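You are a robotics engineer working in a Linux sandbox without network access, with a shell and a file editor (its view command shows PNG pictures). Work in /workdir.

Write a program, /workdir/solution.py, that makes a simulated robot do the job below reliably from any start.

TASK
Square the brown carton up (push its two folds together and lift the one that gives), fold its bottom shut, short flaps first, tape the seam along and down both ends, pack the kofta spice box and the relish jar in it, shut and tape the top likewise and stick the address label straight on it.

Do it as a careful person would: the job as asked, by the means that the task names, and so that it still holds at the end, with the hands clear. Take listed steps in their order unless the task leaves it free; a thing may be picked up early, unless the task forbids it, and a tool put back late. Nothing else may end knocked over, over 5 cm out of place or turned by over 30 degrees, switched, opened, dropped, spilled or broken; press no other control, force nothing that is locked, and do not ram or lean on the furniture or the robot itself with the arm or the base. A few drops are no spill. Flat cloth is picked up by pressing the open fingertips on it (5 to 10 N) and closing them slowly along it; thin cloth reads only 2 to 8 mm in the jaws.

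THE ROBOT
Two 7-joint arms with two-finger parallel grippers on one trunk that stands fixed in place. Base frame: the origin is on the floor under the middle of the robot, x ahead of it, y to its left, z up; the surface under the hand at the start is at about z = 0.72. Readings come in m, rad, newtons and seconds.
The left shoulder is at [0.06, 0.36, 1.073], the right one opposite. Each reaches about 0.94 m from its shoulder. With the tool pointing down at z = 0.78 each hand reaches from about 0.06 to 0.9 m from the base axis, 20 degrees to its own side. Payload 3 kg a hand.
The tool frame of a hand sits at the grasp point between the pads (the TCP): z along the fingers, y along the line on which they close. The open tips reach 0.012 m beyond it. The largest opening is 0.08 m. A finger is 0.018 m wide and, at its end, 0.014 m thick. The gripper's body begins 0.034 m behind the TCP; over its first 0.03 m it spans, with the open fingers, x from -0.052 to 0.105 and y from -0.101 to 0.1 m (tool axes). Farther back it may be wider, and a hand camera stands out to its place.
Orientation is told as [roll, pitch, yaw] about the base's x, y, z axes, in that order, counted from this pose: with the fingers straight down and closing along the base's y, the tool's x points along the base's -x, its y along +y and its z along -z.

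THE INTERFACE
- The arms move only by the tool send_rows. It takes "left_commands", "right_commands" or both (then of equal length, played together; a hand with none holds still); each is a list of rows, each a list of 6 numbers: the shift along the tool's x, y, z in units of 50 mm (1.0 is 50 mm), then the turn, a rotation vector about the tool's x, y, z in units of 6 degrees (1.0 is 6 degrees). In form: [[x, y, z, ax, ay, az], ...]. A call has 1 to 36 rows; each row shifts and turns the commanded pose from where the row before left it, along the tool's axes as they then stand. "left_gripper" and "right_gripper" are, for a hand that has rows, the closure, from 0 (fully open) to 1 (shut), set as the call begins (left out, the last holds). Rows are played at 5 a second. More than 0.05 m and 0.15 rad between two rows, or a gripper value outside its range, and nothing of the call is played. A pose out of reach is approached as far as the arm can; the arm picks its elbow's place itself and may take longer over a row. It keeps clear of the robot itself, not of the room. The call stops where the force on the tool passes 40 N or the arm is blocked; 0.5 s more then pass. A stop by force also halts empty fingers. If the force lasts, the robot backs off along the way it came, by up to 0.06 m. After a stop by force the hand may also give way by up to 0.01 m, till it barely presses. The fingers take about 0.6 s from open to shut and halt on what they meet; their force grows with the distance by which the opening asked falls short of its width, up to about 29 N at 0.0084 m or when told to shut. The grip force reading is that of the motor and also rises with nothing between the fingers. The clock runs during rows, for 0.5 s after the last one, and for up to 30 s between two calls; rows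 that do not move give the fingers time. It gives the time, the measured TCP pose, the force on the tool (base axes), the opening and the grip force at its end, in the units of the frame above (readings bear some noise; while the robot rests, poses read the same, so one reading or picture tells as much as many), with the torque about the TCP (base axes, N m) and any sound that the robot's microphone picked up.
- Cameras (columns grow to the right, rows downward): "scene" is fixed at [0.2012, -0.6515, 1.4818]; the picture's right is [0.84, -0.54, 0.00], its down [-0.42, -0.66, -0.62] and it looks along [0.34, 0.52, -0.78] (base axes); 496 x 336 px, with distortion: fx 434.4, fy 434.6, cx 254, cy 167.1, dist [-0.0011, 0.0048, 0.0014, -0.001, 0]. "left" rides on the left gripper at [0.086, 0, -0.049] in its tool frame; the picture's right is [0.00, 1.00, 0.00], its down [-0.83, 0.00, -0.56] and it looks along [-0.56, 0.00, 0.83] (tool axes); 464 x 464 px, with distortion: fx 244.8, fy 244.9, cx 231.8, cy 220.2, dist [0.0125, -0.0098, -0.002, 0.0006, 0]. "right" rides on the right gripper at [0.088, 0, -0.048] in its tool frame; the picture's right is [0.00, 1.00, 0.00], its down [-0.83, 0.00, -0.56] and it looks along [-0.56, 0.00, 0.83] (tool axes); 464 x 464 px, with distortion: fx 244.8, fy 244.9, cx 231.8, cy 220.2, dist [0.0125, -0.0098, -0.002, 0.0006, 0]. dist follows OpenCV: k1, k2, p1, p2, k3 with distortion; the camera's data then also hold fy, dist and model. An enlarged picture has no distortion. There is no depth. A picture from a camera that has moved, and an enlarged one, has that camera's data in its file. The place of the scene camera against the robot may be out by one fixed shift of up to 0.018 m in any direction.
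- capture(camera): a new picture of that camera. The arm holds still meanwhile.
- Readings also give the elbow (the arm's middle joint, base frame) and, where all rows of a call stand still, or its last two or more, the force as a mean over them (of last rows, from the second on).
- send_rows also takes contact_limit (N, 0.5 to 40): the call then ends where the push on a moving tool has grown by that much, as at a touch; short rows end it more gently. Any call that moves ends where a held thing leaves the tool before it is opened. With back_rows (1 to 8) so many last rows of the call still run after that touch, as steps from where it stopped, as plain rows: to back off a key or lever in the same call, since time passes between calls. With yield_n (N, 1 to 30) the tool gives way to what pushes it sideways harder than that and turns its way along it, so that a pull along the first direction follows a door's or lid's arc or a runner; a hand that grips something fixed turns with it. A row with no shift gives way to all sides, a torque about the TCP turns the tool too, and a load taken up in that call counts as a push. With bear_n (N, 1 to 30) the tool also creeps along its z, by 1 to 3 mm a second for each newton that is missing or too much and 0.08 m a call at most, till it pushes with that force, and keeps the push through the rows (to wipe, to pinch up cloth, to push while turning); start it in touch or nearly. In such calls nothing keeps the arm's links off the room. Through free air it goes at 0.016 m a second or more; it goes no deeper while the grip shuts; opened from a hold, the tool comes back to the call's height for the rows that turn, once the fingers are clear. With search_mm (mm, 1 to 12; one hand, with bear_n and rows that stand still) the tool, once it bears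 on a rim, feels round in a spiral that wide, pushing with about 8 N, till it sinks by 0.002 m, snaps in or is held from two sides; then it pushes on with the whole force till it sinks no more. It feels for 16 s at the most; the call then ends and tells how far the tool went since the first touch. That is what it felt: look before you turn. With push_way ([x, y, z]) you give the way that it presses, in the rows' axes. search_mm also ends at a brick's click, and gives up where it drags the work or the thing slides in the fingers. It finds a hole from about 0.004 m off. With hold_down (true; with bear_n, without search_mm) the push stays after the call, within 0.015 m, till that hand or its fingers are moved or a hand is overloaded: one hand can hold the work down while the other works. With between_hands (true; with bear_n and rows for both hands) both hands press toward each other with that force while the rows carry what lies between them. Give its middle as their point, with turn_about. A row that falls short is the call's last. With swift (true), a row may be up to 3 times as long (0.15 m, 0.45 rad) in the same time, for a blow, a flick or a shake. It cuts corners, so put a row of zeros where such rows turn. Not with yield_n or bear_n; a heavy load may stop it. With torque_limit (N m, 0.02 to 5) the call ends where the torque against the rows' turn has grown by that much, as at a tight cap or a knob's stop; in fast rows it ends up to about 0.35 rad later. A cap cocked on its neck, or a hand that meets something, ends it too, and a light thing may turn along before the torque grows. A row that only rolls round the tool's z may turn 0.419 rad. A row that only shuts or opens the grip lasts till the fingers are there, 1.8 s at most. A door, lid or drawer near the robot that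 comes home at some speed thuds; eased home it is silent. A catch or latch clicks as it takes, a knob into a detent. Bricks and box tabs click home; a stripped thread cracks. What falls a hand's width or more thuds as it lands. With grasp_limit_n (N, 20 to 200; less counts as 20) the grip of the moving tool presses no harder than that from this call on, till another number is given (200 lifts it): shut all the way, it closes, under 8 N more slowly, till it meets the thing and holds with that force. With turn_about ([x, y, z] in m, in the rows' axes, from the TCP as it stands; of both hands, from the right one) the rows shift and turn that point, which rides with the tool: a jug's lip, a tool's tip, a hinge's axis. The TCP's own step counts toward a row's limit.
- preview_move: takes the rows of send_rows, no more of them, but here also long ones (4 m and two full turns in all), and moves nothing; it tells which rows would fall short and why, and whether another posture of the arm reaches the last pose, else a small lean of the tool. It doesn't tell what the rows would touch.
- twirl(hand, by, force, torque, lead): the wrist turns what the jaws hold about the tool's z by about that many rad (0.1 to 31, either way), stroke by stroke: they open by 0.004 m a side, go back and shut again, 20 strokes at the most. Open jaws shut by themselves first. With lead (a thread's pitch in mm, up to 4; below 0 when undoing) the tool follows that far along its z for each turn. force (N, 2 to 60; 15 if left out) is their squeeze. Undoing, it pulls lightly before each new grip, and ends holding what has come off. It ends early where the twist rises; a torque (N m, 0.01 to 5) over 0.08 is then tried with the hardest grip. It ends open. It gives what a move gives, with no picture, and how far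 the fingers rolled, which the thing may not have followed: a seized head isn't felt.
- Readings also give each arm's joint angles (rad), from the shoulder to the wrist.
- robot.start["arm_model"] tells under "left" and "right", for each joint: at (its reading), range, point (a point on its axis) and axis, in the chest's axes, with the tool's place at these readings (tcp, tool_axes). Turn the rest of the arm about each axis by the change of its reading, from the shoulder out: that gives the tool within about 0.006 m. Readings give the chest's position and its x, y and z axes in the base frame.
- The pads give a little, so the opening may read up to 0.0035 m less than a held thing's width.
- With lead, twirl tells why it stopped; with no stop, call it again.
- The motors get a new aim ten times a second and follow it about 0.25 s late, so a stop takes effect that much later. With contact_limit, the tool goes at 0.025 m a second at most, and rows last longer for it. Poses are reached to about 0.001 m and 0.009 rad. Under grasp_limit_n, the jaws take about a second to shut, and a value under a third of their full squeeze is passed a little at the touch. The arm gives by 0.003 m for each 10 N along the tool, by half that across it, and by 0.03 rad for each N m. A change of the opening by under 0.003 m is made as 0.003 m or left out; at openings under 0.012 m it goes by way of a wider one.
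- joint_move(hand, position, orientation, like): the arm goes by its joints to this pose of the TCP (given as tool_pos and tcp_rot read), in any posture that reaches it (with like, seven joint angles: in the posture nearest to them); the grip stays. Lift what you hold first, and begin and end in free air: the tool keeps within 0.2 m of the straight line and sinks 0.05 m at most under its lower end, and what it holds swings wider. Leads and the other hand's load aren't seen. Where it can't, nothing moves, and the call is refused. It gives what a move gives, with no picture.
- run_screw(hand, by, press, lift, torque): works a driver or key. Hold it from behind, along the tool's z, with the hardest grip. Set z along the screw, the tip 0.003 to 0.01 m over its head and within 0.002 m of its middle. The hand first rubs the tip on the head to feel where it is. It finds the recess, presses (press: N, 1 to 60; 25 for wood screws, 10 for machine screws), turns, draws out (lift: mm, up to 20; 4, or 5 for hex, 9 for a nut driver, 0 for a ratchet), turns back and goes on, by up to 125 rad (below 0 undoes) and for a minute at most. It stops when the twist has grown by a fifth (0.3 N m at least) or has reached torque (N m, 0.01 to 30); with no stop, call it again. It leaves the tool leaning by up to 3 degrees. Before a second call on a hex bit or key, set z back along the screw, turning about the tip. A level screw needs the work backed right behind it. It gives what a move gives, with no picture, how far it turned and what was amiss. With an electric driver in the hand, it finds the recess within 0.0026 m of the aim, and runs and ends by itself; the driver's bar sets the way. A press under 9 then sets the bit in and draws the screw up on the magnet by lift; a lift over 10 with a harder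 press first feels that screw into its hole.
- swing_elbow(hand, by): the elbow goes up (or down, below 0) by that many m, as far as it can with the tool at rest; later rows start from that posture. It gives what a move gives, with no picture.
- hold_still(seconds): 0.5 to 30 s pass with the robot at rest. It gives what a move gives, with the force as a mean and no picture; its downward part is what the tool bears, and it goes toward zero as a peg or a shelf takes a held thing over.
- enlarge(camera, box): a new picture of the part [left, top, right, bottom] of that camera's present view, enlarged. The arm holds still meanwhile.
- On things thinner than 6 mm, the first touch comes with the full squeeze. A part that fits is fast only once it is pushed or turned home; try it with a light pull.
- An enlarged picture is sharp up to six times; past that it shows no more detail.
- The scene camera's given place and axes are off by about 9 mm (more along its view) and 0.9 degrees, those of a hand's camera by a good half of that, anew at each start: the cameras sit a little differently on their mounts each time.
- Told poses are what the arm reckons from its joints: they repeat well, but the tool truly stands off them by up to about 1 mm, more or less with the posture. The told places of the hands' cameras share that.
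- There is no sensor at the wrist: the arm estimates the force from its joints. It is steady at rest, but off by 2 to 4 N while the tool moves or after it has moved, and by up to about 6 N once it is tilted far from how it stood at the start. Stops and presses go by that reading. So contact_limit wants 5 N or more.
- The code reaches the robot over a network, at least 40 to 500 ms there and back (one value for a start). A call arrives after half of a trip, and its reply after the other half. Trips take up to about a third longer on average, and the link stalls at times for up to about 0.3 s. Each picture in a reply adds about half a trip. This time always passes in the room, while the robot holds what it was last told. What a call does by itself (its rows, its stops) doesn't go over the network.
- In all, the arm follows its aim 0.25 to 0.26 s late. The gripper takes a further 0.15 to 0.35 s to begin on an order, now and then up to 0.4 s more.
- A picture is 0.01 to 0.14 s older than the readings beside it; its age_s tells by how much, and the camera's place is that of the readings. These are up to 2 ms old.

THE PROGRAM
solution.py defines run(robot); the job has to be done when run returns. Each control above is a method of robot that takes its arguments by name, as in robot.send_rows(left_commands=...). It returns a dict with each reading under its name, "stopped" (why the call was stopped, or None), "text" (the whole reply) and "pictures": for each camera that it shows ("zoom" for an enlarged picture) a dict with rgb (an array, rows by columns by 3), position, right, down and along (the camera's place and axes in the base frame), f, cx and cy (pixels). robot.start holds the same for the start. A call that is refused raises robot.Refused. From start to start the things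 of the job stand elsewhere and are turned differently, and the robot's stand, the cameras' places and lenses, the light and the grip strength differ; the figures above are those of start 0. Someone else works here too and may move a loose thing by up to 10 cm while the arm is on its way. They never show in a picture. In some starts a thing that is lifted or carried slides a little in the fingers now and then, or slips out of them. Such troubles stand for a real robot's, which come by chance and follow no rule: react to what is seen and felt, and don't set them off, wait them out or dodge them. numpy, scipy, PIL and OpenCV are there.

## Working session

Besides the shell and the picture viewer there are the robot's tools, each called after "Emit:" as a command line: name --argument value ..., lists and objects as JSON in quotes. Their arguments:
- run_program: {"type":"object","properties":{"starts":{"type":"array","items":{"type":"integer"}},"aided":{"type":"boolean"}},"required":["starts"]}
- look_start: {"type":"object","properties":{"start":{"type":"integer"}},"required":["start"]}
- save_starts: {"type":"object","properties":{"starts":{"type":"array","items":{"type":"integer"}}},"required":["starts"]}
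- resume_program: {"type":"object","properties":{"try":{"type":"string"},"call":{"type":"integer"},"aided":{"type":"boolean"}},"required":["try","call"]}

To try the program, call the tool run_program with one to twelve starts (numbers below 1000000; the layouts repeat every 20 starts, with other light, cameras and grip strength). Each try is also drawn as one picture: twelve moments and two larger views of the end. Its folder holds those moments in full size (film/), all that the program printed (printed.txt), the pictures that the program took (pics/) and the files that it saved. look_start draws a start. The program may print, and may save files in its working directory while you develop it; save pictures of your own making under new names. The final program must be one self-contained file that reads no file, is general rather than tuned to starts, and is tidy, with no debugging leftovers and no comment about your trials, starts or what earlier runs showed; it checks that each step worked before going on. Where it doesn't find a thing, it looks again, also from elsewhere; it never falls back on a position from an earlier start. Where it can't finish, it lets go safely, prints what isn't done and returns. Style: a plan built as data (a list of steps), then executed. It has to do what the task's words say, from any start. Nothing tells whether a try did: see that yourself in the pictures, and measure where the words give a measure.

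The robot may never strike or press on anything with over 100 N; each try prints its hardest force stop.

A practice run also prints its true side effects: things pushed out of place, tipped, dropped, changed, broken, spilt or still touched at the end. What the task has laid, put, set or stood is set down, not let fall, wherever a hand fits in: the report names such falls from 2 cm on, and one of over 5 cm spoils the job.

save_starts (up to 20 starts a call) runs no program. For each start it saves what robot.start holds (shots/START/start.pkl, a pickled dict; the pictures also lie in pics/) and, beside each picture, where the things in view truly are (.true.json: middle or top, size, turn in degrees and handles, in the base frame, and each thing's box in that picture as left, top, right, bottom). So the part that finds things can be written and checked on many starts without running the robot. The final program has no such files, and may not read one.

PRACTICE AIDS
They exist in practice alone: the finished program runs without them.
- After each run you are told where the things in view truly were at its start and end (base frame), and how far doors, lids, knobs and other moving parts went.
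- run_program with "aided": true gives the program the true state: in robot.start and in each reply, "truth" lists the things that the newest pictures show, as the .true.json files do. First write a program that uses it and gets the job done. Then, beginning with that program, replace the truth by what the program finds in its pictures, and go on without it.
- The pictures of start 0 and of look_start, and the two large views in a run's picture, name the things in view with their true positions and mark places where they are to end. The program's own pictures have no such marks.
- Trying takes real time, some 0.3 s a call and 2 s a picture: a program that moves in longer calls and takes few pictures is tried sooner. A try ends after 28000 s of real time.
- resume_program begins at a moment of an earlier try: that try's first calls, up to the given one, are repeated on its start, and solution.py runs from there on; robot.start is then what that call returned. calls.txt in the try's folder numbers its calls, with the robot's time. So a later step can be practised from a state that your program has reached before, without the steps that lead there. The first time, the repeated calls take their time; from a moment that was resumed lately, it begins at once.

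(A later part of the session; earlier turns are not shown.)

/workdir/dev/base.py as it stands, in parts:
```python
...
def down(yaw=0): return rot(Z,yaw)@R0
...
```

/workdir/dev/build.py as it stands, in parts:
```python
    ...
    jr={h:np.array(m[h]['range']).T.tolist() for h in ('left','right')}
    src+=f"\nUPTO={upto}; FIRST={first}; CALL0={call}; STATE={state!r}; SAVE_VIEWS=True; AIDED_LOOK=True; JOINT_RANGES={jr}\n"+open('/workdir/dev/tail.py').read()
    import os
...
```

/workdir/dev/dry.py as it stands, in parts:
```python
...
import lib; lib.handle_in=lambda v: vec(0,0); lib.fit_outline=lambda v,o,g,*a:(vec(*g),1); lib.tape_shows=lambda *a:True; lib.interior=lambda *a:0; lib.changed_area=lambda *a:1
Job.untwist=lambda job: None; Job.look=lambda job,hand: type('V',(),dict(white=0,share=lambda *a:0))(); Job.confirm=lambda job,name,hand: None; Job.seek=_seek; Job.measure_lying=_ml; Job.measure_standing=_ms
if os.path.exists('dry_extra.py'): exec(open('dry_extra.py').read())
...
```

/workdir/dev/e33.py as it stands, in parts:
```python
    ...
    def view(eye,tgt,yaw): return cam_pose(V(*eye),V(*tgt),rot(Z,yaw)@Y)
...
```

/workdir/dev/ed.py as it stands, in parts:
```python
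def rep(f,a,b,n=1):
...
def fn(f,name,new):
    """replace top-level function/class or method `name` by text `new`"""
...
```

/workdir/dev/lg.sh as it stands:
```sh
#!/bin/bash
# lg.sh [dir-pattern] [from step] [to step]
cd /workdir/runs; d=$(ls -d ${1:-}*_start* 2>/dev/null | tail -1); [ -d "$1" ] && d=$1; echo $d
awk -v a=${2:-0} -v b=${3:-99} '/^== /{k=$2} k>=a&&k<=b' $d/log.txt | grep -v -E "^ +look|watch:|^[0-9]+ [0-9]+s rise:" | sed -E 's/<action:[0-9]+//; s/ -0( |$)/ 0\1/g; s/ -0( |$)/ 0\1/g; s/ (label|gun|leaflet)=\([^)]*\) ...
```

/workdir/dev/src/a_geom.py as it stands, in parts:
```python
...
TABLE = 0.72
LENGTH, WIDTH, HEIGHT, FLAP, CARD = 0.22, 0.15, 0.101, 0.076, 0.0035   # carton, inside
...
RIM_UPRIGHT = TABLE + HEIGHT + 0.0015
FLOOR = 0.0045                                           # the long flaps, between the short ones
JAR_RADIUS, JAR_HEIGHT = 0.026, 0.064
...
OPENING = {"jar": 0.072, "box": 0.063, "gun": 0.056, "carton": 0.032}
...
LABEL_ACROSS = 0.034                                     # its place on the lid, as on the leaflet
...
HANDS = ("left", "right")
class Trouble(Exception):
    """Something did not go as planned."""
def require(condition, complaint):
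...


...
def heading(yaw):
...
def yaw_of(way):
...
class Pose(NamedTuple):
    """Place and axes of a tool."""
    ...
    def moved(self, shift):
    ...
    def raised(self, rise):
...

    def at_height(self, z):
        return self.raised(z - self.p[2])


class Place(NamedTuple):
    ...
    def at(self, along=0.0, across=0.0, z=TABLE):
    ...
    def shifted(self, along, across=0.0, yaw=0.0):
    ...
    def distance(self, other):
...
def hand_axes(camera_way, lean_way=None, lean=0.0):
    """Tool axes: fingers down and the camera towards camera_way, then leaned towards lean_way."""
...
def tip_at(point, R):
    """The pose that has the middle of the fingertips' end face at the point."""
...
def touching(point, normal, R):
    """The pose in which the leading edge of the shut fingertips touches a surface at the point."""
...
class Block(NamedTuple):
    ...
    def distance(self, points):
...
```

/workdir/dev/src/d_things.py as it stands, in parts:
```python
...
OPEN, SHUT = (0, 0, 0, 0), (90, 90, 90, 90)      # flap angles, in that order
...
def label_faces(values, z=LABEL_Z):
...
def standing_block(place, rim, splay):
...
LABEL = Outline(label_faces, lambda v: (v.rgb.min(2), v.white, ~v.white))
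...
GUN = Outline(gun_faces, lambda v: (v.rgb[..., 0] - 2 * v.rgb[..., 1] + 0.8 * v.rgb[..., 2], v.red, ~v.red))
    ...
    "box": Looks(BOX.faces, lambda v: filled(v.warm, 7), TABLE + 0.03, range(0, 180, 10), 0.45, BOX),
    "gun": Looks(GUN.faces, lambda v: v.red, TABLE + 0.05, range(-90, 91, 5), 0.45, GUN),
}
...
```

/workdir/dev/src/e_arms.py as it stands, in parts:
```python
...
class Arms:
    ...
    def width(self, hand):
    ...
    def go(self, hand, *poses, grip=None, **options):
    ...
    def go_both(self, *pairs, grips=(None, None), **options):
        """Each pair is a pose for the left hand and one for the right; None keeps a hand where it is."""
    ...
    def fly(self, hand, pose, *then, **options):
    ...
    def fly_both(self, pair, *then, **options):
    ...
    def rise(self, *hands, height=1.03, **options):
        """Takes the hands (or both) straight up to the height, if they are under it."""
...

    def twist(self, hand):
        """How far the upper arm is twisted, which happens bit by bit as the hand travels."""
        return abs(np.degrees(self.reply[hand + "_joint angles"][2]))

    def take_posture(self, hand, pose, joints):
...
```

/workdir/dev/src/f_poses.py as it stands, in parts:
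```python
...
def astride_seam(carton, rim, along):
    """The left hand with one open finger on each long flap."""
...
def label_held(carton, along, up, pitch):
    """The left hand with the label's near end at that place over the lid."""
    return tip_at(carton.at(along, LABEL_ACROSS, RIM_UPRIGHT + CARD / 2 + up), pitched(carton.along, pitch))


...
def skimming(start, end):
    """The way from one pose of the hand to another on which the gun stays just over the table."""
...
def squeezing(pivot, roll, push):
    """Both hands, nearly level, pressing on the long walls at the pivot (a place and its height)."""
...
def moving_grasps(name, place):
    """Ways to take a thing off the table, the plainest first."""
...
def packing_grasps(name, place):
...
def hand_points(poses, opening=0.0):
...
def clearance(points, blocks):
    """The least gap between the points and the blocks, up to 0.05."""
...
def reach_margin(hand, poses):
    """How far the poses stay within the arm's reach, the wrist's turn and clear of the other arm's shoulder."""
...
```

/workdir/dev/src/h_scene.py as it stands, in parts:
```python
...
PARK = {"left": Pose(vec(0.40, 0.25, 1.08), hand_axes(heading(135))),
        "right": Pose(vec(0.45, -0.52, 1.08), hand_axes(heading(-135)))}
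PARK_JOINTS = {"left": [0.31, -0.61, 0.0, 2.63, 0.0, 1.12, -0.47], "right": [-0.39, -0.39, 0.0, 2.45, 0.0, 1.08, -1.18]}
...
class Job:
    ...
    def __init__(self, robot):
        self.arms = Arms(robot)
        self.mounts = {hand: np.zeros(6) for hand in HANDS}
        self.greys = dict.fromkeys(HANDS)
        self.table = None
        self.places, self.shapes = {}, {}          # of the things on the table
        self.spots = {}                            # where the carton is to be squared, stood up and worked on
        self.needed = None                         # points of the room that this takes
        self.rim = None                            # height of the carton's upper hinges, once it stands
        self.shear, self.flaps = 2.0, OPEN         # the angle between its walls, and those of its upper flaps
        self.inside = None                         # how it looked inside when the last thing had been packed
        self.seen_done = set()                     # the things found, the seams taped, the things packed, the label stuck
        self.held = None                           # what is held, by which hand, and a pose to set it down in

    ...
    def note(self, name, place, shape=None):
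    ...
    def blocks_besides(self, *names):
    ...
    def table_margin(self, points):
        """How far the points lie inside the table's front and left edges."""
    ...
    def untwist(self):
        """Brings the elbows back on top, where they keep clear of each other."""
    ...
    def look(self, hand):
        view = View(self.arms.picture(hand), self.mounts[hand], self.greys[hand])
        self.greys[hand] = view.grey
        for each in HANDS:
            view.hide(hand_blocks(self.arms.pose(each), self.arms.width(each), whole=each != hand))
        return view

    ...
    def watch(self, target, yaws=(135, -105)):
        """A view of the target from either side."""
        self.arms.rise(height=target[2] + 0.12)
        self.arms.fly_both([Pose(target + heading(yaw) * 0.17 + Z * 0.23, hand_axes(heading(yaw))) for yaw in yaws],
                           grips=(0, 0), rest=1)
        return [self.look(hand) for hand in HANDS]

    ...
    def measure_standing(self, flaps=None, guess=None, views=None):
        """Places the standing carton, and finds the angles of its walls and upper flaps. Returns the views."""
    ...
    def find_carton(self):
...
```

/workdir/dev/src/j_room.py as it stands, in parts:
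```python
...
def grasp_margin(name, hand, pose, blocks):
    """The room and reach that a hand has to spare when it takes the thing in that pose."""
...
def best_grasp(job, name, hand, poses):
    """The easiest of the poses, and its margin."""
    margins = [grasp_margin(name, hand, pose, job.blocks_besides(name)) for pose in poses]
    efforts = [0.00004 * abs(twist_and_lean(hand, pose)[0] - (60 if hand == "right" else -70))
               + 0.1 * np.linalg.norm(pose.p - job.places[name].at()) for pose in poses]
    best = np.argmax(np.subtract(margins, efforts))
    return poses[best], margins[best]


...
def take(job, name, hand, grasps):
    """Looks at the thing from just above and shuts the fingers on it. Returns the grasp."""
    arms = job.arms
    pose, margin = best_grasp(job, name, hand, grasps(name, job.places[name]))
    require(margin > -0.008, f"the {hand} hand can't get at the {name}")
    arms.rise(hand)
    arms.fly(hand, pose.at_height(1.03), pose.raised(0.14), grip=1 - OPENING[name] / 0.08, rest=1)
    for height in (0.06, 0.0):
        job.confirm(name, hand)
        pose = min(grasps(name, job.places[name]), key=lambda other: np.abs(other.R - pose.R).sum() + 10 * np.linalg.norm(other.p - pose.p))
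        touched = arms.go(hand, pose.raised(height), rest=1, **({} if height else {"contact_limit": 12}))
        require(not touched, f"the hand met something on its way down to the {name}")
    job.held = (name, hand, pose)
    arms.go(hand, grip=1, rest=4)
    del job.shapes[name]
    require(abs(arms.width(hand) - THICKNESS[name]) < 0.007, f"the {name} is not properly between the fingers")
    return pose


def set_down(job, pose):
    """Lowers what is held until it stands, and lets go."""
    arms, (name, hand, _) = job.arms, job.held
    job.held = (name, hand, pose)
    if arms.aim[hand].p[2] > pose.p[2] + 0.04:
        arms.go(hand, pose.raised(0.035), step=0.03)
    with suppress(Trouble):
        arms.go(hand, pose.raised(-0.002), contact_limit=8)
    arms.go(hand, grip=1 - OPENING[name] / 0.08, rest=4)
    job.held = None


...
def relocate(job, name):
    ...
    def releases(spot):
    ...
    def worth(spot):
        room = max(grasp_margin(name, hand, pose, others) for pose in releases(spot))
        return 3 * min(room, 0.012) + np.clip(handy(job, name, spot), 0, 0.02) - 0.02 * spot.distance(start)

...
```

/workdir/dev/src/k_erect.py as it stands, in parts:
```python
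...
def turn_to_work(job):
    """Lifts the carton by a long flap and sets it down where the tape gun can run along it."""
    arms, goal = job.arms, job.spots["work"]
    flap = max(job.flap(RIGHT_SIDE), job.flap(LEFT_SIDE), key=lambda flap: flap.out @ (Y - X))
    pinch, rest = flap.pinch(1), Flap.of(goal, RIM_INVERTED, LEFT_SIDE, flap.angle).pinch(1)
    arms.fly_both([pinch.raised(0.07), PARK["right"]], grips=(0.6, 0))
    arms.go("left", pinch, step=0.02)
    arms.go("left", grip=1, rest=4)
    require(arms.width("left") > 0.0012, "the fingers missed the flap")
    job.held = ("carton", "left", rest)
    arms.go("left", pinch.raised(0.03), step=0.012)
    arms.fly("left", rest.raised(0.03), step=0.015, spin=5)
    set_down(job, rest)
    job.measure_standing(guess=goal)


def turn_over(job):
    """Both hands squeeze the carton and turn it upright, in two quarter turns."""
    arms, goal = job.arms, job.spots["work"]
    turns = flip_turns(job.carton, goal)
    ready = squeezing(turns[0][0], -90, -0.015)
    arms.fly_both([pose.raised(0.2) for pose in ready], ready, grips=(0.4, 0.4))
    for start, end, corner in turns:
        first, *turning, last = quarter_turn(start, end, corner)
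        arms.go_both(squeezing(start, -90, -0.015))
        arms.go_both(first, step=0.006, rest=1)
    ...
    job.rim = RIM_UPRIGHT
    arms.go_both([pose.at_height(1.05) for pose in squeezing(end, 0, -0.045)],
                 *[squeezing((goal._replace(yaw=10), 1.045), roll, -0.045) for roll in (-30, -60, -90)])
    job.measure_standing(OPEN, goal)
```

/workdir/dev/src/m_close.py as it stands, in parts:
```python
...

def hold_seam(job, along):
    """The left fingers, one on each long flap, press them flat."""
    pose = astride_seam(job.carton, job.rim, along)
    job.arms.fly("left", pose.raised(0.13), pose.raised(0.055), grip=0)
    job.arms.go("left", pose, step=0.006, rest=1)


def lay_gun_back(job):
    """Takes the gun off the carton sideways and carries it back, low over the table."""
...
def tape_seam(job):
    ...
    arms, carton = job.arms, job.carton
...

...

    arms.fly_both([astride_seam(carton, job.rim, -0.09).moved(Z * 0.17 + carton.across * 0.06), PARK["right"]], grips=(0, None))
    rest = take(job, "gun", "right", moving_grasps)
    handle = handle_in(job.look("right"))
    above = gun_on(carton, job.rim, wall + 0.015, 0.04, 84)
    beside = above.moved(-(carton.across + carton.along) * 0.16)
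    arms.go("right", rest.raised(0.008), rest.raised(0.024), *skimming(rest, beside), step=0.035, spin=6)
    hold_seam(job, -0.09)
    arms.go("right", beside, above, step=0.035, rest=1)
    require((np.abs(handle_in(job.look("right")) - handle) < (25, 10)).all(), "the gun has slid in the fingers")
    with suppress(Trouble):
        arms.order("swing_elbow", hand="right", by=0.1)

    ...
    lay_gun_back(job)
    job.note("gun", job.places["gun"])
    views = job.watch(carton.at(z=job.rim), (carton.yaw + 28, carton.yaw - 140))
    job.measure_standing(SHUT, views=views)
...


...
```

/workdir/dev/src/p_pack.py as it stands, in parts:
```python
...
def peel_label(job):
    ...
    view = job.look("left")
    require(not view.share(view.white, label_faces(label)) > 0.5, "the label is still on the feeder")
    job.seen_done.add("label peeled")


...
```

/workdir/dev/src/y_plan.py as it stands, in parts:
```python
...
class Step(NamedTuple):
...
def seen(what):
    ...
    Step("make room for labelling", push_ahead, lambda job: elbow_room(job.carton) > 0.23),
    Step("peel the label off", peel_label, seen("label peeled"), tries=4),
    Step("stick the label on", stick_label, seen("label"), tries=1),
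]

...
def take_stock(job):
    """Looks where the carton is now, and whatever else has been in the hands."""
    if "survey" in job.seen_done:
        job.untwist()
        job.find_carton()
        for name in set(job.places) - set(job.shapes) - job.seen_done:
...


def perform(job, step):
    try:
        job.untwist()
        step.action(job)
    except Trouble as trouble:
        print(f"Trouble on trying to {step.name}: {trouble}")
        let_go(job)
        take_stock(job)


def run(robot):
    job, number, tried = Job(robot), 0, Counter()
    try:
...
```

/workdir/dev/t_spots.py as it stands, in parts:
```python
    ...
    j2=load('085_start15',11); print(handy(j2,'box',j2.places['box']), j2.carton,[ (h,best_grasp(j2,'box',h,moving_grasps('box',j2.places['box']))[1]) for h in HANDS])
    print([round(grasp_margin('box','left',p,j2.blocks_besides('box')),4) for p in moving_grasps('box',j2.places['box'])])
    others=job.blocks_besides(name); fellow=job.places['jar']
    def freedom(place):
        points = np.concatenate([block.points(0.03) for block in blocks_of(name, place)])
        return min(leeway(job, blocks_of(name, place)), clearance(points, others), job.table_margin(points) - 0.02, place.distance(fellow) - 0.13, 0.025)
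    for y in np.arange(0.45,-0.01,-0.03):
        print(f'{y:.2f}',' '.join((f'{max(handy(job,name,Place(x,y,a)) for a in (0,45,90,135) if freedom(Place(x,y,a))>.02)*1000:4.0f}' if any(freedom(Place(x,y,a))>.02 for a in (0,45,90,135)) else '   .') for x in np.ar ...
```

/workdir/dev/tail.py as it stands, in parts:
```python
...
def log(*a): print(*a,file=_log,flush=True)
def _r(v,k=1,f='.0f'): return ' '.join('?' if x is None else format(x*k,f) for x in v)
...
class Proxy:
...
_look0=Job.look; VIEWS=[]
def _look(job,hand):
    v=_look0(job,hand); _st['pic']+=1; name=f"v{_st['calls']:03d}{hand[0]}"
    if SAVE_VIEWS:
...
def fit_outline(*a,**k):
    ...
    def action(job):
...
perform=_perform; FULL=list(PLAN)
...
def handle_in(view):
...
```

```bash
cd /workdir/dev && W=250 ./lg.sh 085_start7 8 9 | grep -v "fit " | sed -n '1,75p' | cut -c1-230; grep -h "out of reach" ../runs/085_start7/log.txt | sed 's/.*out of reach/oor/' | cut -c1-200
```

```text
085_start7
== 8 tape the bottom (call 170)
171 391s untwist:1084 |L 400 250 1080 F 0 -1 -2 w79.6 e1 |R 449 -519 1077 F -2 -1 1 w80.0 e6 | = 
172 395s tape_seam:1537 |L 365 -229 1074 F -1 1 0 w79.6 e13 |R 449 -518 1077 F 0 -1 0 w80.0 e6 | = 
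173 399s take:1260<tape_seam:1538 |R 448 -578 883 F 0 -1 1 w56.2 e-1 | = 
175 401s take:1264<tape_seam:1538 |R 447 -579 803 F 0 -1 0 w56.2 e-5 | = 
177 405s take:1264<tape_seam:1538 |R 446 -579 743 F -1 0 1 w56.2 e-5 | = 
178 407s take:1267<tape_seam:1538 |R 446 -579 743 F 1 0 2 w21.8 e-5 | =  inhand -34 18 -6 t0
   handle 233 435 grip 37.4 gun in hand -33.4 17.1 -5.7 tilt 0
181 414s tape_seam:1542 |R 547 -374 948 F 2 -4 -2 w21.8 e-4 | = 
182 416s hold_seam:1515<tape_seam:1543 |L 391 -276 1038 F 0 -1 -2 w79.6 e18 | = left hand out of reach, approached as far as the arm can: row 8 (row 8: the arm would meet the other arm; short by 0.008 m and 0.0 rad)
!! TROUBLE Trouble('left hand out of reach, approached as far as the arm can: row 8 (row 8: the arm would meet the other arm; short by 0.008 m and 0.0 rad)') 755
183 422s lay_gun_back:1524<let_go:1780 |R 445 -580 782 F 1 -1 -3 w21.8 e-4 | = 
184 425s set_down:1280<lay_gun_back:1525 |R 446 -579 743 F -1 0 -1 w21.8 e-4 | =  STOP stopped in row 1 (right hand): the force on the tool changed by as much as was asked; the 
185 427s set_down:1281<lay_gun_back:1525 |R 446 -579 743 F -2 0 1 w55.8 e-4 | = 
186 429s let_go:1787 |R 446 -579 743 F -1 0 1 w55.8 e-4 | = 
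188 432s let_go:1793 |L 392 -226 1038 F -1 -1 0 w79.6 e14 | = 
189 433s let_go:1793 |R 446 -630 1030 F -1 1 0 w55.8 e3 | = 
190 437s untwist:1084<take_stock:1800 |L 401 250 1080 F 0 -1 -2 w79.6 e-0 |R 451 -521 1080 F 0 0 1 w55.8 e5 | = 
194 449s seek:1111<take_stock:1804 |L 400 250 1081 F 2 -1 -1 w79.6 e-1 |R 427 -300 1096 F -2 -1 3 w80.0 e-5 | = 
   cpu 5s  carton=(0.474,-0.236,30)[-1,1,-0] jar=(0.549,0.119,0)[-1,0] box=(0.399,0.211,0)[-0,1,0] sh 88 fl 55 88 46 84 | c 440 -168 846 y-150 t90 w88 b 88 89 42 53 t 7 0 0 -2
== 8 tape the bottom (call 196)
197 455s tape_seam:1537 |L 366 -228 1075 F -2 1 -2 w79.6 e14 |R 451 -520 1080 F -2 0 0 w80.0 e4 | = 
198 458s take:1260<tape_seam:1538 |R 446 -575 886 F -2 0 0 w55.8 e-1 | = 
200 460s take:1264<tape_seam:1538 |R 447 -578 805 F -1 -1 1 w55.8 e-3 | = 
202 464s take:1264<tape_seam:1538 |R 446 -577 746 F 1 -1 0 w55.8 e-3 | = 
203 466s take:1267<tape_seam:1538 |R 446 -578 746 F 1 -1 1 w21.8 e-4 | =  inhand -33 17 -3 t0
   handle 212 420 grip 37.6 gun in hand -33.3 17.3 -3.1 tilt 0
206 473s tape_seam:1542 |R 549 -375 951 F 1 -2 -1 w21.8 e-2 | = 
207 476s hold_seam:1515<tape_seam:1543 |L 395 -280 959 F 1 0 0 w79.6 e22 j7:0.27 | = 
208 479s hold_seam:1516<tape_seam:1543 |L 396 -282 913 F -1 -3 12 w78.8 e23 j7:0.26 | c 439 -166 846 y-150 t90 w88 b 90 90 87 86 t 7 0 2 -4 
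209 483s tape_seam:1544 |R 609 -157 1114 F 2 -2 -2 w21.8 e3 | c 439 -166 846 y-150 t90 w88 b 90 90 89 88 t 7 0 2 -4 
   handle 210 418 grip 38.0 gun in hand -34.7 16.8 -3.3 tilt 90
212 485s tape_seam:1547 |R 609 -158 1114 F 2 -2 -2 w21.8 e4 | c 439 -166 846 y-150 t90 w87 b 90 90 89 88 t 7 0 2 -4 
213 487s roll:1535<tape_seam:1549 |R 607 -159 1013 F 3 -3 -1 w21.8 e2 | = 
214 493s roll:1535<tape_seam:1550 |R 558 -187 1070 F 9 1 -2 w22.2 e2 | c 437 -167 848 y-150 t90 w87 b 90 90 89 88 t 7 0 2 -4 heard: rip, rip
215 496s roll:1535<tape_seam:1551 |R 578 -175 1094 F 2 -2 -1 w21.8 e2 | c 438 -166 846 y-150 t90 w87 b 90 90 89 88 t 7 0 2 -4 
216 499s roll:1535<tape_seam:1552 |R 560 -185 1089 F 4 -1 12 w21.8 e2 | c 438 -166 846 y-150 t90 w87 t 7 0 2 -4 heard: rip
217 500s tape_seam:1553 |L 396 -280 984 F -1 0 -1 w79.6 e21 j7:0.29 | = 
218 504s tape_seam:1554 |L 346 -10 1069 F -1 -1 -2 w79.6 e-12 | = 
219 510s roll:1535<tape_seam:1555 |R 459 -242 1063 F 3 -2 7 w21.8 e1 | = heard: rip
220 516s roll:1535<tape_seam:1556 |R 307 -329 1049 F 3 -2 6 w21.8 e1 | = heard: rip, rip, rip, rip
221 520s hold_seam:1515<tape_seam:1557 |L 518 -212 960 F 0 -1 -1 w79.6 e30 | = 
222 523s hold_seam:1516<tape_seam:1557 |L 518 -212 911 F 0 1 8 w79.6 e31 | = 
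223 527s roll:1535<tape_seam:1558 |R 260 -354 1026 F 2 -1 -2 w21.8 e2 | = heard: rip
224 529s roll:1535<tape_seam:1559 |R 270 -348 1026 F -6 -6 0 w21.8 e1 | c 440 -166 846 y-150 t90 w87 t 7 0 2 -4 heard: rip
225 533s roll:1535<tape_seam:1560 |R 268 -349 974 F -3 -6 -1 w21.8 e-1 | = heard: rip
226 535s roll:1535<tape_seam:1562 |R 303 -330 1004 F -7 -8 4 w21.8 e0 | c 440 -165 846 y-149 t90 w87 t 7 0 2 -4 heard: snap
227 536s roll:1535<tape_seam:1563 |R 271 -348 992 F 1 -2 -2 w21.8 e0 | c 440 -166 846 y-150 t90 w87 t 7 0 2 -4 
228 538s tape_seam:1566 |L 518 -210 1024 F 0 0 -2 w79.6 e28 tw0.7 | = 
229 545s lay_gun_back:1524<tape_seam:1567 |R 445 -578 785 F -2 0 -4 w21.8 e-5 | = 
230 548s set_down:1280<lay_gun_back:1525 |R 445 -578 746 F -1 0 -1 w21.8 e-5 | =  STOP stopped in row 1 (right hand): the force on the tool changed by as much as was asked; the 
231 550s set_down:1281<lay_gun_back:1525 |R 445 -578 746 F -1 0 1 w55.8 e-5 | = 
   tape_shows True
   cpu 2s  carton=(0.475,-0.234,31)[0,0,1] jar=(0.549,0.119,0)[-1,0] box=(0.399,0.211,0)[-0,1,0] sh 87 fl 85 90 94 90 | c 440 -166 846 y-150 t90 w87 t 7 0 2 -4
== 9 turn it upright (call 236)
237 561s untwist:1084 |L 399 250 1082 F 0 0 -3 w79.6 e-15 |R 450 -519 1081 F -1 0 0 w80.0 e7 | = 
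238 567s turn_over:1463 |L 391 -159 852 F 0 -1 3 w47.6 e39 j5:0.24 tw0.8 |R 498 -345 850 F 2 -2 2 w48.0 e-8 | = 
239 568s turn_over:1466 |L 392 -158 852 F 0 -2 2 w47.6 e39 j5:0.23 tw0.8 |R 498 -344 850 F 3 -2 2 w48.0 e-8 | = 
240 569s turn_over:1467 |L 399 -173 852 F -10 12 6 w47.6 e39 j5:0.22 tw0.8 |R 490 -332 850 F 10 -13 1 w48.0 e-7 | c 440 -166 846 y-150 t90 w87 t 7 0 1 -4 
241 573s turn_over:1468 |L 491 -137 884 F -2 12 3 w48.0 e63 tw1.3 |R 528 -317 883 F 3 -15 2 w48.4 e-12 | c 489 -153 843 y41 t90 w87 t 7 0 1 -4 
242 576s turn_over:1469 |L 492 -138 875 F -2 0 2 w47.6 e64 tw1.2 |R 529 -318 872 F 1 -4 2 w48.0 e-12 | c 489 -152 834 y-78 t92 w87 t 7 0 1 -4  STOP stopped in row 8 (right hand): the force on the tool changed by as much as was ask
243 577s turn_over:1470 |L 487 -123 870 F -1 -2 2 w47.6 e65 tw1.2 |R 532 -331 870 F 2 -2 2 w48.0 e-13 | c 489 -153 834 y-78 t93 w87 t 7 0 1 -4 
244 580s turn_over:1466 |L 451 -131 853 F -1 -2 1 w47.6 e47 tw1.0 |R 492 -339 854 F 2 0 2 w48.0 e-8 | = 
245 582s turn_over:1467 |L 456 -144 853 F -7 14 7 w46.8 e47 tw1.0 |R 490 -326 854 F 3 -16 7 w48.4 e-8 | c 491 -152 833 y-78 t92 w88 t 7 0 1 -4 
246 586s turn_over:1468 |L 439 -148 820 F -12 8 1 w48.0 e73 j5:0.20 tw1.1 |R 534 -305 822 F 12 -13 3 w48.4 e-13 | c 428 -171 783 y29 t89 w88 t 7 0 1 -4 
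247 589s turn_over:1469 |L 439 -148 809 F -2 0 2 w47.6 e73 j5:0.23 tw1.1 |R 534 -306 810 F 4 -3 2 w48.0 e-13 | c 429 -171 772 y29 t90 w88 t 7 0 1 -4  STOP stopped in row 9 (left hand): the force on the tool changed by as much as w
248 590s turn_over:1470 |L 434 -132 809 F -1 -2 2 w47.6 e73 j5:0.22 tw1.1 |R 541 -317 809 F 3 -3 2 w48.0 e-13 | = 
249 592s turn_over:1472 |L 428 -121 921 F -3 -2 3 w47.6 e47 j5:0.01 tw1.2 |R 548 -330 929 F 2 -1 2 w48.0 e-10 | = left hand out of reach, approached as far as the arm can: row 3 (row 3: joint 5 at its end (1 is at the shoulder); s
!! TROUBLE Trouble('left hand out of reach, approached as far as the arm can: row 3 (row 3: joint 5 at its end (1 is at the shoulder); short by 0.009 m and 0.0 rad)') 755
252 595s let_go:1793 |L 428 -71 923 F -2 -2 1 w47.6 e46 j5:0.09 tw1.2 | = 
254 598s let_go:1793 |R 548 -380 1031 F 1 -2 2 w48.0 e-8 | = 
255 599s untwist:1084<take_stock:1800 |L 427 -69 1030 F -2 -2 1 w47.6 e9 j5:0.01 tw1.8 |R 545 -384 1033 F 2 -2 4 w48.0 e-8 | = left hand out of reach, approached as far as the arm can: row 1 (row 1: joint 5 at its end (1 is at the
256 604s take_posture:788<untwist:1087 |L 400 250 1081 F 1 0 -2 w47.6 e-0 | = 
   cpu 4s  carton=(0.468,-0.237,29)[-1,-0,-0] jar=(0.549,0.119,0)[-1,0] box=(0.399,0.211,0)[-0,1,0] sh 92 fl -4 0 1 7 | c 429 -171 772 y29 t90 w88 t 7 0 1 -4
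oor, approached as far as the arm can: row 8 (row 8: the arm would meet the other arm; short by 0.008 m and 0.0 rad)
oor, approached as far as the arm can: row 8 (row 8: the arm would meet the other arm; short by 0.008 m and 0.0 rad)') 755
oor, approached as far as the arm can: row 3 (row 3: joint 5 at its end (1 is at the shoulder); short by 0.009 m and 0.0 rad)
oor, approached as far as the arm can: row 3 (row 3: joint 5 at its end (1 is at the shoulder); short by 0.009 m and 0.0 rad)') 755
oor, approached as far as the arm can: row 1 (row 1: joint 5 at its end (1 is at the shoulder); short by 0.034 m and 0.0 rad)
oor, approached as far as the arm can: row 1 (row 1: joint 5 at its end (1 is at the shoulder); short by 0.008 m and 0.087 rad)
```

```bash
cd /workdir/dev && cat ed.py && cat > e1.py <<'EOF'
from ed import *
rep('e_arms','''    def twist(self, hand):''','''    def settle(self, hand):
        """Rows are steps from the robot's own aim; with the hand at rest in free air, this one is brought in line with it."""
        if np.linalg.norm(self.pose(hand).p - self.aim[hand].p) > 0.0018:
            self.aim[hand] = Pose(self.pose(hand).p, self.aim[hand].R)

    def twist(self, hand):''')
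rep('h_scene','''        self.held = None  ''','''        self.gun_home = None                       # where the gun belongs, until it has been laid back there
        self.barred = []                           # grasps on the way to which the hand has met something
        self.held = None  ''')
fn('h_scene','untwist','''    def park(self):
        """Takes the hands out of the way and brings the elbows back on top, where they keep clear of each other."""
        with suppress(Trouble):
            self.arms.rise()
            self.arms.fly_both([PARK[hand] for hand in HANDS])
        for hand in HANDS:
            if self.arms.twist(hand) > 25 or np.linalg.norm(self.arms.aim[hand].p - PARK[hand].p) > 0.02:
                self.arms.take_posture(hand, PARK[hand], PARK_JOINTS[hand])
''')
rep('h_scene','''        self.greys[hand] = view.grey
''','''        self.greys[hand] = view.grey
        self.arms.settle(hand)
''')
fn('j_room','grasp_margin','''def grasp_margin(job, name, hand, pose, blocks):
    """The room and reach that a hand has to spare when it takes the thing in that pose."""
    reach = reach_margin(hand, [pose, pose.raised(0.2)])
    margin = reach if reach < -0.01 else min(reach, 0.025, clearance(hand_points([pose], OPENING[name]), blocks))
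    return margin - 0.015 * sum(pose.unlikeness(other) < 0.2 for other in job.barred)
''')
rep('a_geom','''    def at_height(self, z):''','''    def unlikeness(self, other):
        return np.abs(other.R - self.R).sum() + 10 * np.linalg.norm(other.p - self.p)

    def at_height(self, z):''')
rep('j_room','grasp_margin(name, hand, pose, job.blocks_besides(name))','grasp_margin(job, name, hand, pose, job.blocks_besides(name))')
fn('j_room','handy','''def open_carton(job):
    return standing_block(job.carton if job.rim == RIM_UPRIGHT else job.spots["work"], RIM_UPRIGHT, 50)


def handy(job, name, place):
    """The margin with which the right hand can take the thing from that place when the carton stands open."""
    blocks = job.blocks_besides(name, "box", "carton") + [open_carton(job)]
    return max(grasp_margin(job, name, "right", pose, blocks) for pose in packing_grasps(name, place)[::2 if name == "jar" else 1])
''')
rep('j_room','''key=lambda other: np.abs(other.R - pose.R).sum() + 10 * np.linalg.norm(other.p - pose.p))
        touched = arms.go(hand, pose.raised(height), rest=1, **({} if height else {"contact_limit": 12}))
        require(not touched, f"the hand met something on its way down to the {name}")
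''','''key=pose.unlikeness)
        if arms.go(hand, pose.raised(height), rest=1, **({} if height else {"contact_limit": 12})):
            job.barred.append(pose)
            raise Trouble(f"the hand met something on its way down to the {name}")
''')
rep('j_room','''job.table_margin(points) - 0.02,
                   place.distance(fellow) - 0.13, 0.025)''','''job.table_margin(points) - 0.005,
                   place.distance(fellow) - 0.09, 0.025)''')
rep('j_room','''        room = max(grasp_margin(name, hand, pose, others) for pose in releases(spot))
        return 3 * min(room, 0.012) + np.clip(handy(job, name, spot), 0, 0.02) - 0.02 * spot.distance(start)''',
'''        room = max(grasp_margin(job, name, hand, pose, others + [open_carton(job)]) for pose in releases(spot))
        apart = min(spot.distance(fellow), 0.16)
        return 3 * min(room, 0.012) + np.clip(handy(job, name, spot), 0, 0.02) + 0.1 * apart - 0.02 * spot.distance(start)''')
fn('m_close','hold_seam','''def hold_seam(job, along):
    """The left fingers, one on each long flap, press them flat."""
    pose = astride_seam(job.carton, job.rim, along)
    job.arms.fly("left", pose.moved(Z * 0.11 + job.carton.across * 0.03), pose.raised(0.055), grip=0)
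    job.arms.go("left", pose, step=0.006, rest=1)
''')
fn('m_close','lay_gun_back','''def lay_gun_back(job, spare=0.0):
    """Takes the gun off the carton sideways and carries it back, low over the table but for the height to spare."""
    arms, (_, _, rest) = job.arms, job.held
    start, carton = arms.aim["right"].raised(spare), job.carton
    along, across, _ = (start.p - carton.at()) @ carton.axes
    way_out = max(0, 0.15 + across)
    beside = start.moved(-carton.across * way_out - carton.along * np.clip(along, 0, way_out))
    arms.go("right", start, beside, *[pose.raised(spare) for pose in skimming(beside, rest)], step=0.035, spin=6)
    set_down(job, rest)
''')
rep('m_close','''    rest = take(job, "gun", "right", moving_grasps)
    handle = handle_in(job.look("right"))
''','''    grasp = take(job, "gun", "right", moving_grasps)
    job.gun_home = job.gun_home or job.places["gun"]
    job.held = ("gun", "right", moving_grasps("gun", job.gun_home)[0])
    handle = handle_in(job.look("right"))
''')
rep('m_close','''rest.raised(0.008), rest.raised(0.024), *skimming(rest, beside)''','''grasp.raised(0.008), grasp.raised(0.024), *skimming(grasp, beside)''')
rep('m_close','''    arms.go("right", beside, above, step=0.035, rest=1)
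    require((np.abs(handle_in(job.look("right")) - handle) < (25, 10)).all(), "the gun has slid in the fingers")
''','''    for pose in (beside, above):
        arms.go("right", pose, step=0.035, rest=1)
        require((np.abs(handle_in(job.look("right")) - handle) < (25, 10)).all(), "the gun has slid in the fingers")
''')
rep('m_close','''    job.note("gun", job.places["gun"])
''','''    job.note("gun", job.gun_home)
    job.gun_home = None
''')
rep('d_things','range(-90, 91, 5), 0.45, GUN','range(-180, 180, 5), 0.45, GUN')
rep('k_erect','''    arms.go_both([pose.at_height(1.05) for pose in squeezing(end, 0, -0.045)],
                 *[squeezing((goal._replace(yaw=10), 1.045), roll, -0.045) for roll in (-30, -60, -90)])
''','''    arms.go_both(*[squeezing((goal, TABLE + up), roll, -0.04) for up, roll in ((0.09, 0), (0.12, -30), (0.15, -60), (0.18, -90), (0.32, -90))])
''')
fn('p_pack','stick_label','''def lay_label(job):
    """The left hand lays the label's free end on the lid, and lets go once the right pins it down."""
    arms, carton = job.arms, job.carton
    holding = partial(label_held, carton)

    def pinning(up):
        return touching(carton.at(0.022, LABEL_ACROSS - 0.004, LID + up), Z, hand_axes(heading(carton.yaw + 112), lean=-38))

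    arms.rise("left", height=1.0)
    arms.fly("left", holding(-0.035, 0.17, 30), holding(-0.035, 0.1, 30), step=0.03, rest=2)
    arms.go("left", *[holding(*way) for way in ((-0.035, 0.06, 30), (-0.045, 0.045, 33), (-0.051, 0.03, 36), (-0.054, 0.018, 39))],
            step=0.006, spin=3, rest=1)
    with suppress(Trouble):
        beside = pinning(0.014).moved(-carton.across * 0.12)
        arms.fly("right", beside.raised(0.12), beside, pinning(0.014))
        arms.go("right", pinning(-0.002), step=0.0015, contact_limit=8)
    arms.go("left", grip=0.9, rest=3)
    job.seen_done.add("label laid")
    arms.go("left", holding(-0.07, 0.026, 39), holding(-0.085, 0.034, 39), step=0.006)
    arms.go("left", holding(-0.085, 0.1, 45).moved(carton.across * 0.1))
    arms.fly("left", PARK["left"])
    arms.go("right", arms.aim["right"].raised(0.06))


def press_label(job):
    """The right fingertips dab the label on: shut along its middle, then open along its sides."""
    arms, carton = job.arms, job.carton

    def dabbing(along, up):
        return tip_at(carton.at(along, LABEL_ACROSS, LID + up), hand_axes(-carton.along))

    for grip in (1, 0.52):
        arms.fly("right", dabbing(0.037, 0.06), dabbing(0.037, 0.015), grip=grip, rest=2)
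        for along in np.arange(0.037, -0.06, -0.016):
            arms.go("right", dabbing(along, 0.008))
            with suppress(Trouble):
                arms.go("right", dabbing(along, -0.002), step=0.0013, rest=1, contact_limit=8)
            arms.go("right", dabbing(along, 0.008))
        arms.go("right", dabbing(-0.059, 0.06))
    views = job.measure_standing(SHUT)
    on_lid = LABEL._replace(faces=partial(label_faces, z=LID))
    values, found = fit_outline(views, on_lid, job.carton.shifted(-0.014, LABEL_ACROSS), (0.02, 0.02, 10))
    require(found > 0.4 and abs(values[2] - job.carton.yaw) < 6, "the label doesn't lie straight on the lid")
    job.seen_done.add("label")
''')
rep('a_geom','''FLOOR = 0.0045 ''','''LID = RIM_UPRIGHT + CARD / 2
FLOOR = 0.0045 ''')
rep('f_poses','RIM_UPRIGHT + CARD / 2 + up','LID + up')
rep('y_plan','''    Step("stick the label on", stick_label, seen("label"), tries=1),
''','''    Step("lay the label on the lid", lay_label, seen("label laid"), tries=2),
    Step("press the label on", press_label, seen("label"), tries=2),
''')
fn('y_plan','let_go','''def put_back(job):
    """Sets down what is still held, where it was to go."""
    arms, (name, hand, rest) = job.arms, job.held
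    if arms.width(hand) < 0.0012:
        release(job)
    elif name == "gun" and np.linalg.norm(arms.aim[hand].p - rest.p) > 0.02:
        lay_gun_back(job, spare=0.09)
    else:
        if arms.aim[hand].p[2] > rest.p[2] + 0.05:
            arms.rise(hand, height=0.98)
            arms.fly(hand, rest.at_height(0.98), step=0.035, spin=6)
        set_down(job, rest)


def let_go(job):
    """Empties the hands, at worst right where they are, and takes them up."""
    arms = job.arms
    for _ in range(3):
        with suppress(Trouble):
            if job.held:
                put_back(job)
    if job.held:
        _, hand, rest = job.held
        with suppress(Trouble):
            arms.go(hand, arms.aim[hand].at_height(rest.p[2]), contact_limit=8)
        release(job)
    for share in (0, 0.05):
        for hand in HANDS:
            with suppress(Trouble):
                homeward = PARK[hand].p - arms.aim[hand].p
                arms.go(hand, arms.aim[hand].moved(homeward * (share, share, 0) / max(np.linalg.norm(homeward), 0.05)))
                arms.rise(hand)
''')
rep('y_plan','''        job.untwist()
        job.find_carton()''','''        job.park()
        job.find_carton()''')
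fn('y_plan','perform','''def perform(job, step):
    try:
        if max(map(job.arms.twist, HANDS)) > 25:
            job.park()
        return step.action(job)
    except Trouble as trouble:
        print(f"Trouble on trying to {step.name}: {trouble}")
    for last in (False, True):
        with suppress(*() if last else (Trouble,)):
            let_go(job)
            return take_stock(job)
''')
rep('j_room','''    arms.go(hand, grip=1 - OPENING[name] / 0.08, rest=4)
    job.held = None
''','''    release(job)
''')
rep('j_room','''def set_down(job, pose):''','''def release(job):
    (name, hand, _), job.held = job.held, None
    job.arms.go(hand, grip=1 - OPENING[name] / 0.08, rest=4)


def set_down(job, pose):''')
EOF
python e1.py && sed -i 's/Job.untwist=lambda job: None/Job.park=lambda job: None/' dry.py && grep -n "untwist" src/* tail.py; cat lib.py
```

```text
def rep(f,a,b,n=1):
    p='/workdir/dev/src/'+f; s=open(p).read(); assert s.count(a)>=1,(f,a); open(p,'w').write(s.replace(a,b) if n==0 else s.replace(a,b,n))
def fn(f,name,new):
    """replace top-level function/class or method `name` by text `new`"""
    import re
    p='/workdir/dev/src/'+f; s=open(p).read(); m=re.search(r'^( *)(def|class) '+name+r'\b',s,re.M); ind=m.group(1)
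    e=re.compile(r'\n\n+(?= {0,%d}\S)'%len(ind)).search(s,m.end()); end=e.start() if e else len(s.rstrip('\n'))
    if not new.strip(): s=s[:m.start()]+s[e.end():] if e else s[:m.start()].rstrip('\n')+'\n'
    else: s=s[:m.start()]+new.strip('\n')+s[end:]
    open(p,'w').write(s)
import glob,pickle,sys,time
exec(compile(''.join(open(f).read().rstrip('\n')+'\n\n' for f in sorted(glob.glob('/workdir/dev/src/[a-y]_*.py'))),'/workdir/solution.py','exec'))
np.set_printoptions(precision=4, suppress=True, linewidth=200)
CAM_P,CAM_R=CAMERA
def mkview(p,mount=None,grey=None,opening=0.08):
    v=View(p,np.zeros(6) if mount is None else mount,grey); R=v.told_axes@CAM_R.T; v.hide(hand_blocks(Pose(v.told_place-R@CAM_P,R),opening,False)); return v
def true_place(T,name):
    n,d={'carton':('brown carton',0),'label':('address label',90),'jar':('relish jar',0),'box':('kofta spice box',0),'gun':('red tape gun',0),'leaflet':('leaflet',90)}[name]
    if n not in T: return None
    p=Place(*T[n]['centre'][:2],T[n]['yaw']+d)
    return p.shifted(-0.0965) if name=='leaflet' else p
def err(name,p,t):
    if p is None: return f'{name}:NONE'
    if t is None: return f'{name}:?'
    d=t.axes.T@(p.at()-t.at())*1000
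    return f'{name}:{d[0]:.1f},{d[1]:.1f},'+('' if name=='jar' else f'{wrap(p.yaw-t.yaw,180):.1f}')
def draw(v,faces,im=None,col=(0,255,0),sc=1):
    if im is None: im=cv2.resize(np.clip(v.rgb*120,0,255).astype(np.uint8),None,fx=sc,fy=sc,interpolation=cv2.INTER_CUBIC)
    for f in faces: cv2.polylines(im,[np.rint(((v.project(f)+.5)*sc-.5)*16).astype(np.int32)],True,col,1,cv2.LINE_AA,4)
    return im
def save(ims,cols=3,name='/tmp/m.png'):
    ims=list(ims)+[ims[0]*0]*(-len(ims)%cols)
    cv2.imwrite(name,np.vstack([np.hstack(ims[i:i+cols]) for i in range(0,len(ims),cols)])[...,::-1])Traceback (most recent call last):
  File "/workdir/dev/e1.py", line 2, in <module>
    rep('e_arms','''    def twist(self, hand):''','''    def settle(self, hand):
    ~~~^^^^^^^^^^^^^^^^^^^^^^^^^^^^^^^^^^^^^^^^^^^^^^^^^^^^^^^^^^^^^^^^^^^^^^^^^
            """Rows are steps from the robot's own aim; with the hand at rest in free air, this one is brought in line with it."""
            ^^^^^^^^^^^^^^^^^^^^^^^^^^^^^^^^^^^^^^^^^^^^^^^^^^^^^^^^^^^^^^^^^^^^^^^^^^^^^^^^^^^^^^^^^^^^^^^^^^^^^^^^^^^^^^^^^^^^^^
    ...<2 lines>...
    
    
        def twist(self, hand):''')
        ^^^^^^^^^^^^^^^^^^^^^^^^^^
  File "/workdir/dev/ed.py", line 2, in rep
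    p='/workdir/dev/src/'+f; s=open(p).read(); assert s.count(a)>=1,(f,a); open(p,'w').write(s.replace(a,b) if n==0 else s.replace(a,b,n))
                               ~~~~^^^
FileNotFoundError: [Errno 2] No such file or directory: '/workdir/dev/src/e_arms'
```

```bash
cd /workdir/dev && sed -i "s#p='/workdir/dev/src/'+f;#p='/workdir/dev/src/'+f.removesuffix('.py')+'.py';#" ed.py && python e1.py && cat > e2.py <<'EOF'
from ed import *
fn('y_plan','perform','''def perform(job, step):
    try:
        if max(map(job.arms.twist, HANDS)) > 25:
            job.park()
        step.action(job)
    except Trouble as trouble:
        print(f"Trouble on trying to {step.name}: {trouble}")
        try:
            take_stock(job)
        except Trouble:
            take_stock(job)
''')
rep('y_plan','''    """Looks where the carton is now, and whatever else has been in the hands."""
''','''    """Lets go, and looks where the carton is now, and whatever else has been in the hands."""
    let_go(job)
''')
rep('h_scene','''        self.held = None  ''','''        self.label_in_hand = False
        self.held = None  ''')
rep('h_scene','''                           grips=(0, 0), rest=1)
        return [self.look(hand) for hand in HANDS]''','''                           grips=(int(self.label_in_hand), 0), rest=1)
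        return [self.look(hand) for hand in HANDS]''')
rep('p_pack','''    arms.go("left", grip=1, rest=4)
''','''    arms.go("left", grip=1, rest=4)
    job.label_in_hand = True
''')
rep('p_pack','''    require(not view.share(view.white, label_faces(label)) > 0.5, "the label is still on the feeder")
    job.seen_done.add("label peeled")
''','''    job.label_in_hand = not view.share(view.white, label_faces(label)) > 0.5
    require(job.label_in_hand, "the label is still on the feeder")
''')
rep('p_pack','''    job.seen_done.add("label laid")
''','''    job.label_in_hand = False
''')
rep('y_plan','seen("label peeled")','lambda job: job.label_in_hand')
rep('y_plan','seen("label laid")','lambda job: not job.label_in_hand')
rep('y_plan','''    for share in (0, 0.05):
        for hand in HANDS:
            with suppress(Trouble):
                homeward = PARK[hand].p - arms.aim[hand].p
                arms.go(hand, arms.aim[hand].moved(homeward * (share, share, 0) / max(np.linalg.norm(homeward), 0.05)))
                arms.rise(hand)
''','''    for hand in HANDS:
        with suppress(Trouble):
            arms.rise(hand)
    for hand in HANDS:
        with suppress(Trouble):
            if arms.aim[hand].p[2] < 1.0:                 # it couldn't go straight up
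                arms.go(hand, arms.aim[hand].moved(heading(yaw_of(PARK[hand].p - arms.aim[hand].p)) * 0.05))
                arms.rise(hand)
''')
EOF
python e2.py && sed -i 's/Job.untwist=lambda job: None/Job.park=lambda job: None/' dry.py && grep -n "untwist" src/* tail.py; (python dry.py kin 7 15 0 2 5 > /tmp/d1.txt 2>&1 &  python dry.py kin 1 8 11 16 3 > /tmp/d2.txt 2>&1; wait); cat /tmp/d1.txt /tmp/d2.txt
```

```text
7 slide 128 sq -4 stand [ 0.46 -0.2 ] work [ 0.47  -0.235 30.   ] room 20 reach 35 moves 2 pushed 70 elbow 250 t=758s cpu 11 3 square_up:1413 r-gun 0.004; 3 square_up:1415 l-label -0.000; 3 square_up:1416 l-label -0.004; 3 square_up:1419 l-label -0.001; 9 turn_over:1486 lj5 0.000; 9 turn_over:1489 lj5 0.028
15 slide 42 sq 23 stand [ 0.56 -0.1 ] work [ 0.56  -0.145 15.   ] room 38 reach 19 moves 2 pushed 0 elbow 312 t=736s cpu 13 
0 slide 42 sq 12 stand [ 0.52 -0.14] work [ 0.52 -0.19 20.  ] room 29 reach 22 moves 1 pushed 0 elbow 247 t=722s cpu 9 19 peel_label:1705 lj6 0.000
2 slide 64 sq 13 stand [ 0.48 -0.16] work [ 0.49 -0.16 30.  ] room 25 reach 30 moves 1 pushed 20 elbow 247 t=735s cpu 11 19 peel_label:1705 lj5 0.015
5 slide 101 sq 9 stand [ 0.54 -0.12] work [ 0.55 -0.13 30.  ] room 20 reach 24 moves 2 pushed 0 elbow 292 t=746s cpu 10 20 lay_label:1732 arms 0.193; 20 lay_label:1733 arms 0.193; 20 lay_label:1735 arms 0.190
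1 slide 75 sq 16 stand [ 0.52 -0.14] work [ 0.52 -0.19 20.  ] room 22 reach 22 moves 2 pushed 0 elbow 247 t=739s cpu 11 1 take:1281 l-label 0.003; 1 take:1285 l-label 0.003
8 slide 87 sq -5 stand [ 0.48 -0.18] work [ 0.48 -0.19 30.  ] room 14 reach 32 moves 0 pushed 50 elbow 254 t=708s cpu 13 3 square_up:1413 l-label -0.004; 9 turn_over:1495 r-gun 0.004
11 slide 15 sq 2 stand [ 0.46 -0.16] work [ 0.46 -0.16 30.  ] room 10 reach 11 moves 2 pushed 50 elbow 250 t=762s cpu 13 3 square_up:1410 rj4 0.000; 3 square_up:1416 rj4 0.000; 9 turn_over:1495 r-gun 0.005
16 slide 90 sq 27 stand [ 0.6  -0.06] work [ 0.58  -0.145 15.   ] room 10 reach 20 moves 2 pushed 0 elbow 328 t=765s cpu 10 
3 slide 47 sq 12 stand [ 0.5  -0.16] work [ 0.52 -0.19 20.  ] room 20 reach 22 moves 1 pushed 0 elbow 247 t=715s cpu 9 
```

```bash
cd /workdir/dev && python - <<'EOF'
from ed import *
rep('k_erect','roll, -0.04) for up','roll, -0.025) for up')
EOF
python - <<'EOF'
s=open('/workdir/dev/tail.py').read()
s=s.replace("    v=_look0(job,hand); _st['pic']+=1;","    d_=job.arms.pose(hand).p-job.arms.aim[hand].p; a_=np.degrees(Rotation.from_matrix(job.arms.pose(hand).R.T@job.arms.aim[hand].R).magnitude())\n    if np.linalg.norm(d_)>.0018 or a_>.7: log(f'   drift {hand} {_r(d_,1000,\".1f\")} {a_:.2f}')\n    v=_look0(job,hand); _st['pic']+=1;")
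open('/workdir/dev/tail.py','w').write(s)
EOF
python build.py; cat sm.py
```

```text
2035 lines
"""sm.py RUN [-v]: one paragraph per start of a batch"""
import sys,glob,re,os
pat=sys.argv[1] if len(sys.argv)>1 and sys.argv[1][0]!='-' else sorted(os.path.basename(d)[:3] for d in glob.glob('/workdir/runs/*_start*'))[-1]
for d in sorted(glob.glob(f'/workdir/runs/{pat}_start*'),key=lambda d:int(d.split('start')[1])):
    if not os.path.exists(d+'/log.txt'): print(d,'no log'); continue
    L=open(d+'/log.txt').read().split('\n'); k=-1; out=[]; jm={}; fm={}; st=''; ends={}
    for l in L:
        if l.startswith('== '): k=int(l.split()[1])
        m=re.match(r'(\d+) (\d+)s (\S*)',l); w=m and m.group(3).split('<')[0]
        if m:
            for h,f,j in re.findall(r'\|([LR]) \S+ \S+ \S+ F (\S+ \S+ \S+) w\S+ e\S+( j\d:\S+)?',l):
                if j and float(j.split(':')[1])<.04: jm[(k,h,j[1:3])]=w
                F=sum(float(x)**2 for x in f.split())**.5
                if F>(36 if k==3 else 26): fm[(k,h)]=max(fm.get((k,h),(0,)),(round(F),w))
            if 'STOP' in l and 'as much as was' not in l: out.append(f'{k}/{m.group(1)} {w} STOP '+l.split('hand): ')[-1][:45])
            if 'reach' in l: out.append(f'{k}/{m.group(1)} {w} reach')
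            if 'thud' in l: out.append(f'{k}/{m.group(1)} {w} thud')
            for s in re.findall(r'\*(\w+) (\S+ \S+ \S+ y\S+ t\S+)',l):
                if not (s[0] in('jar','box') and k>(10 if s[0]=='box' else 11) or s[0]=='label' and k>=18): out.append(f'{k}/{m.group(1)} {w} *{s[0]} {s[1]}')
        if l.startswith('!!'): out.append(f'{k} '+l[12:110])
        if l.startswith('   cpu'): ends[k]=l.split('| ')[-1]
    print(os.path.basename(d),'last',k,'|',ends.get(max(ends),'') if ends else '')
    if '-v' in sys.argv: print('    '+' / '.join(f"{a}:{re.sub(r'^c \S+ \S+ \S+ y\S+ t\S+ ','',b)}" for a,b in ends.items() if a in (3,4,5,7,8,10,13,14,15,16,17)))
    for o in out[:14]: print('    ',o)
    if jm or fm: print('     limits',' '.join(f'{a}{b}{c}@{w}' for (a,b,c),w in jm.items()),'forces',' '.join(f'{a}{b}{v[0]}@{v[1]}' for (a,b),v in fm.items()))
```

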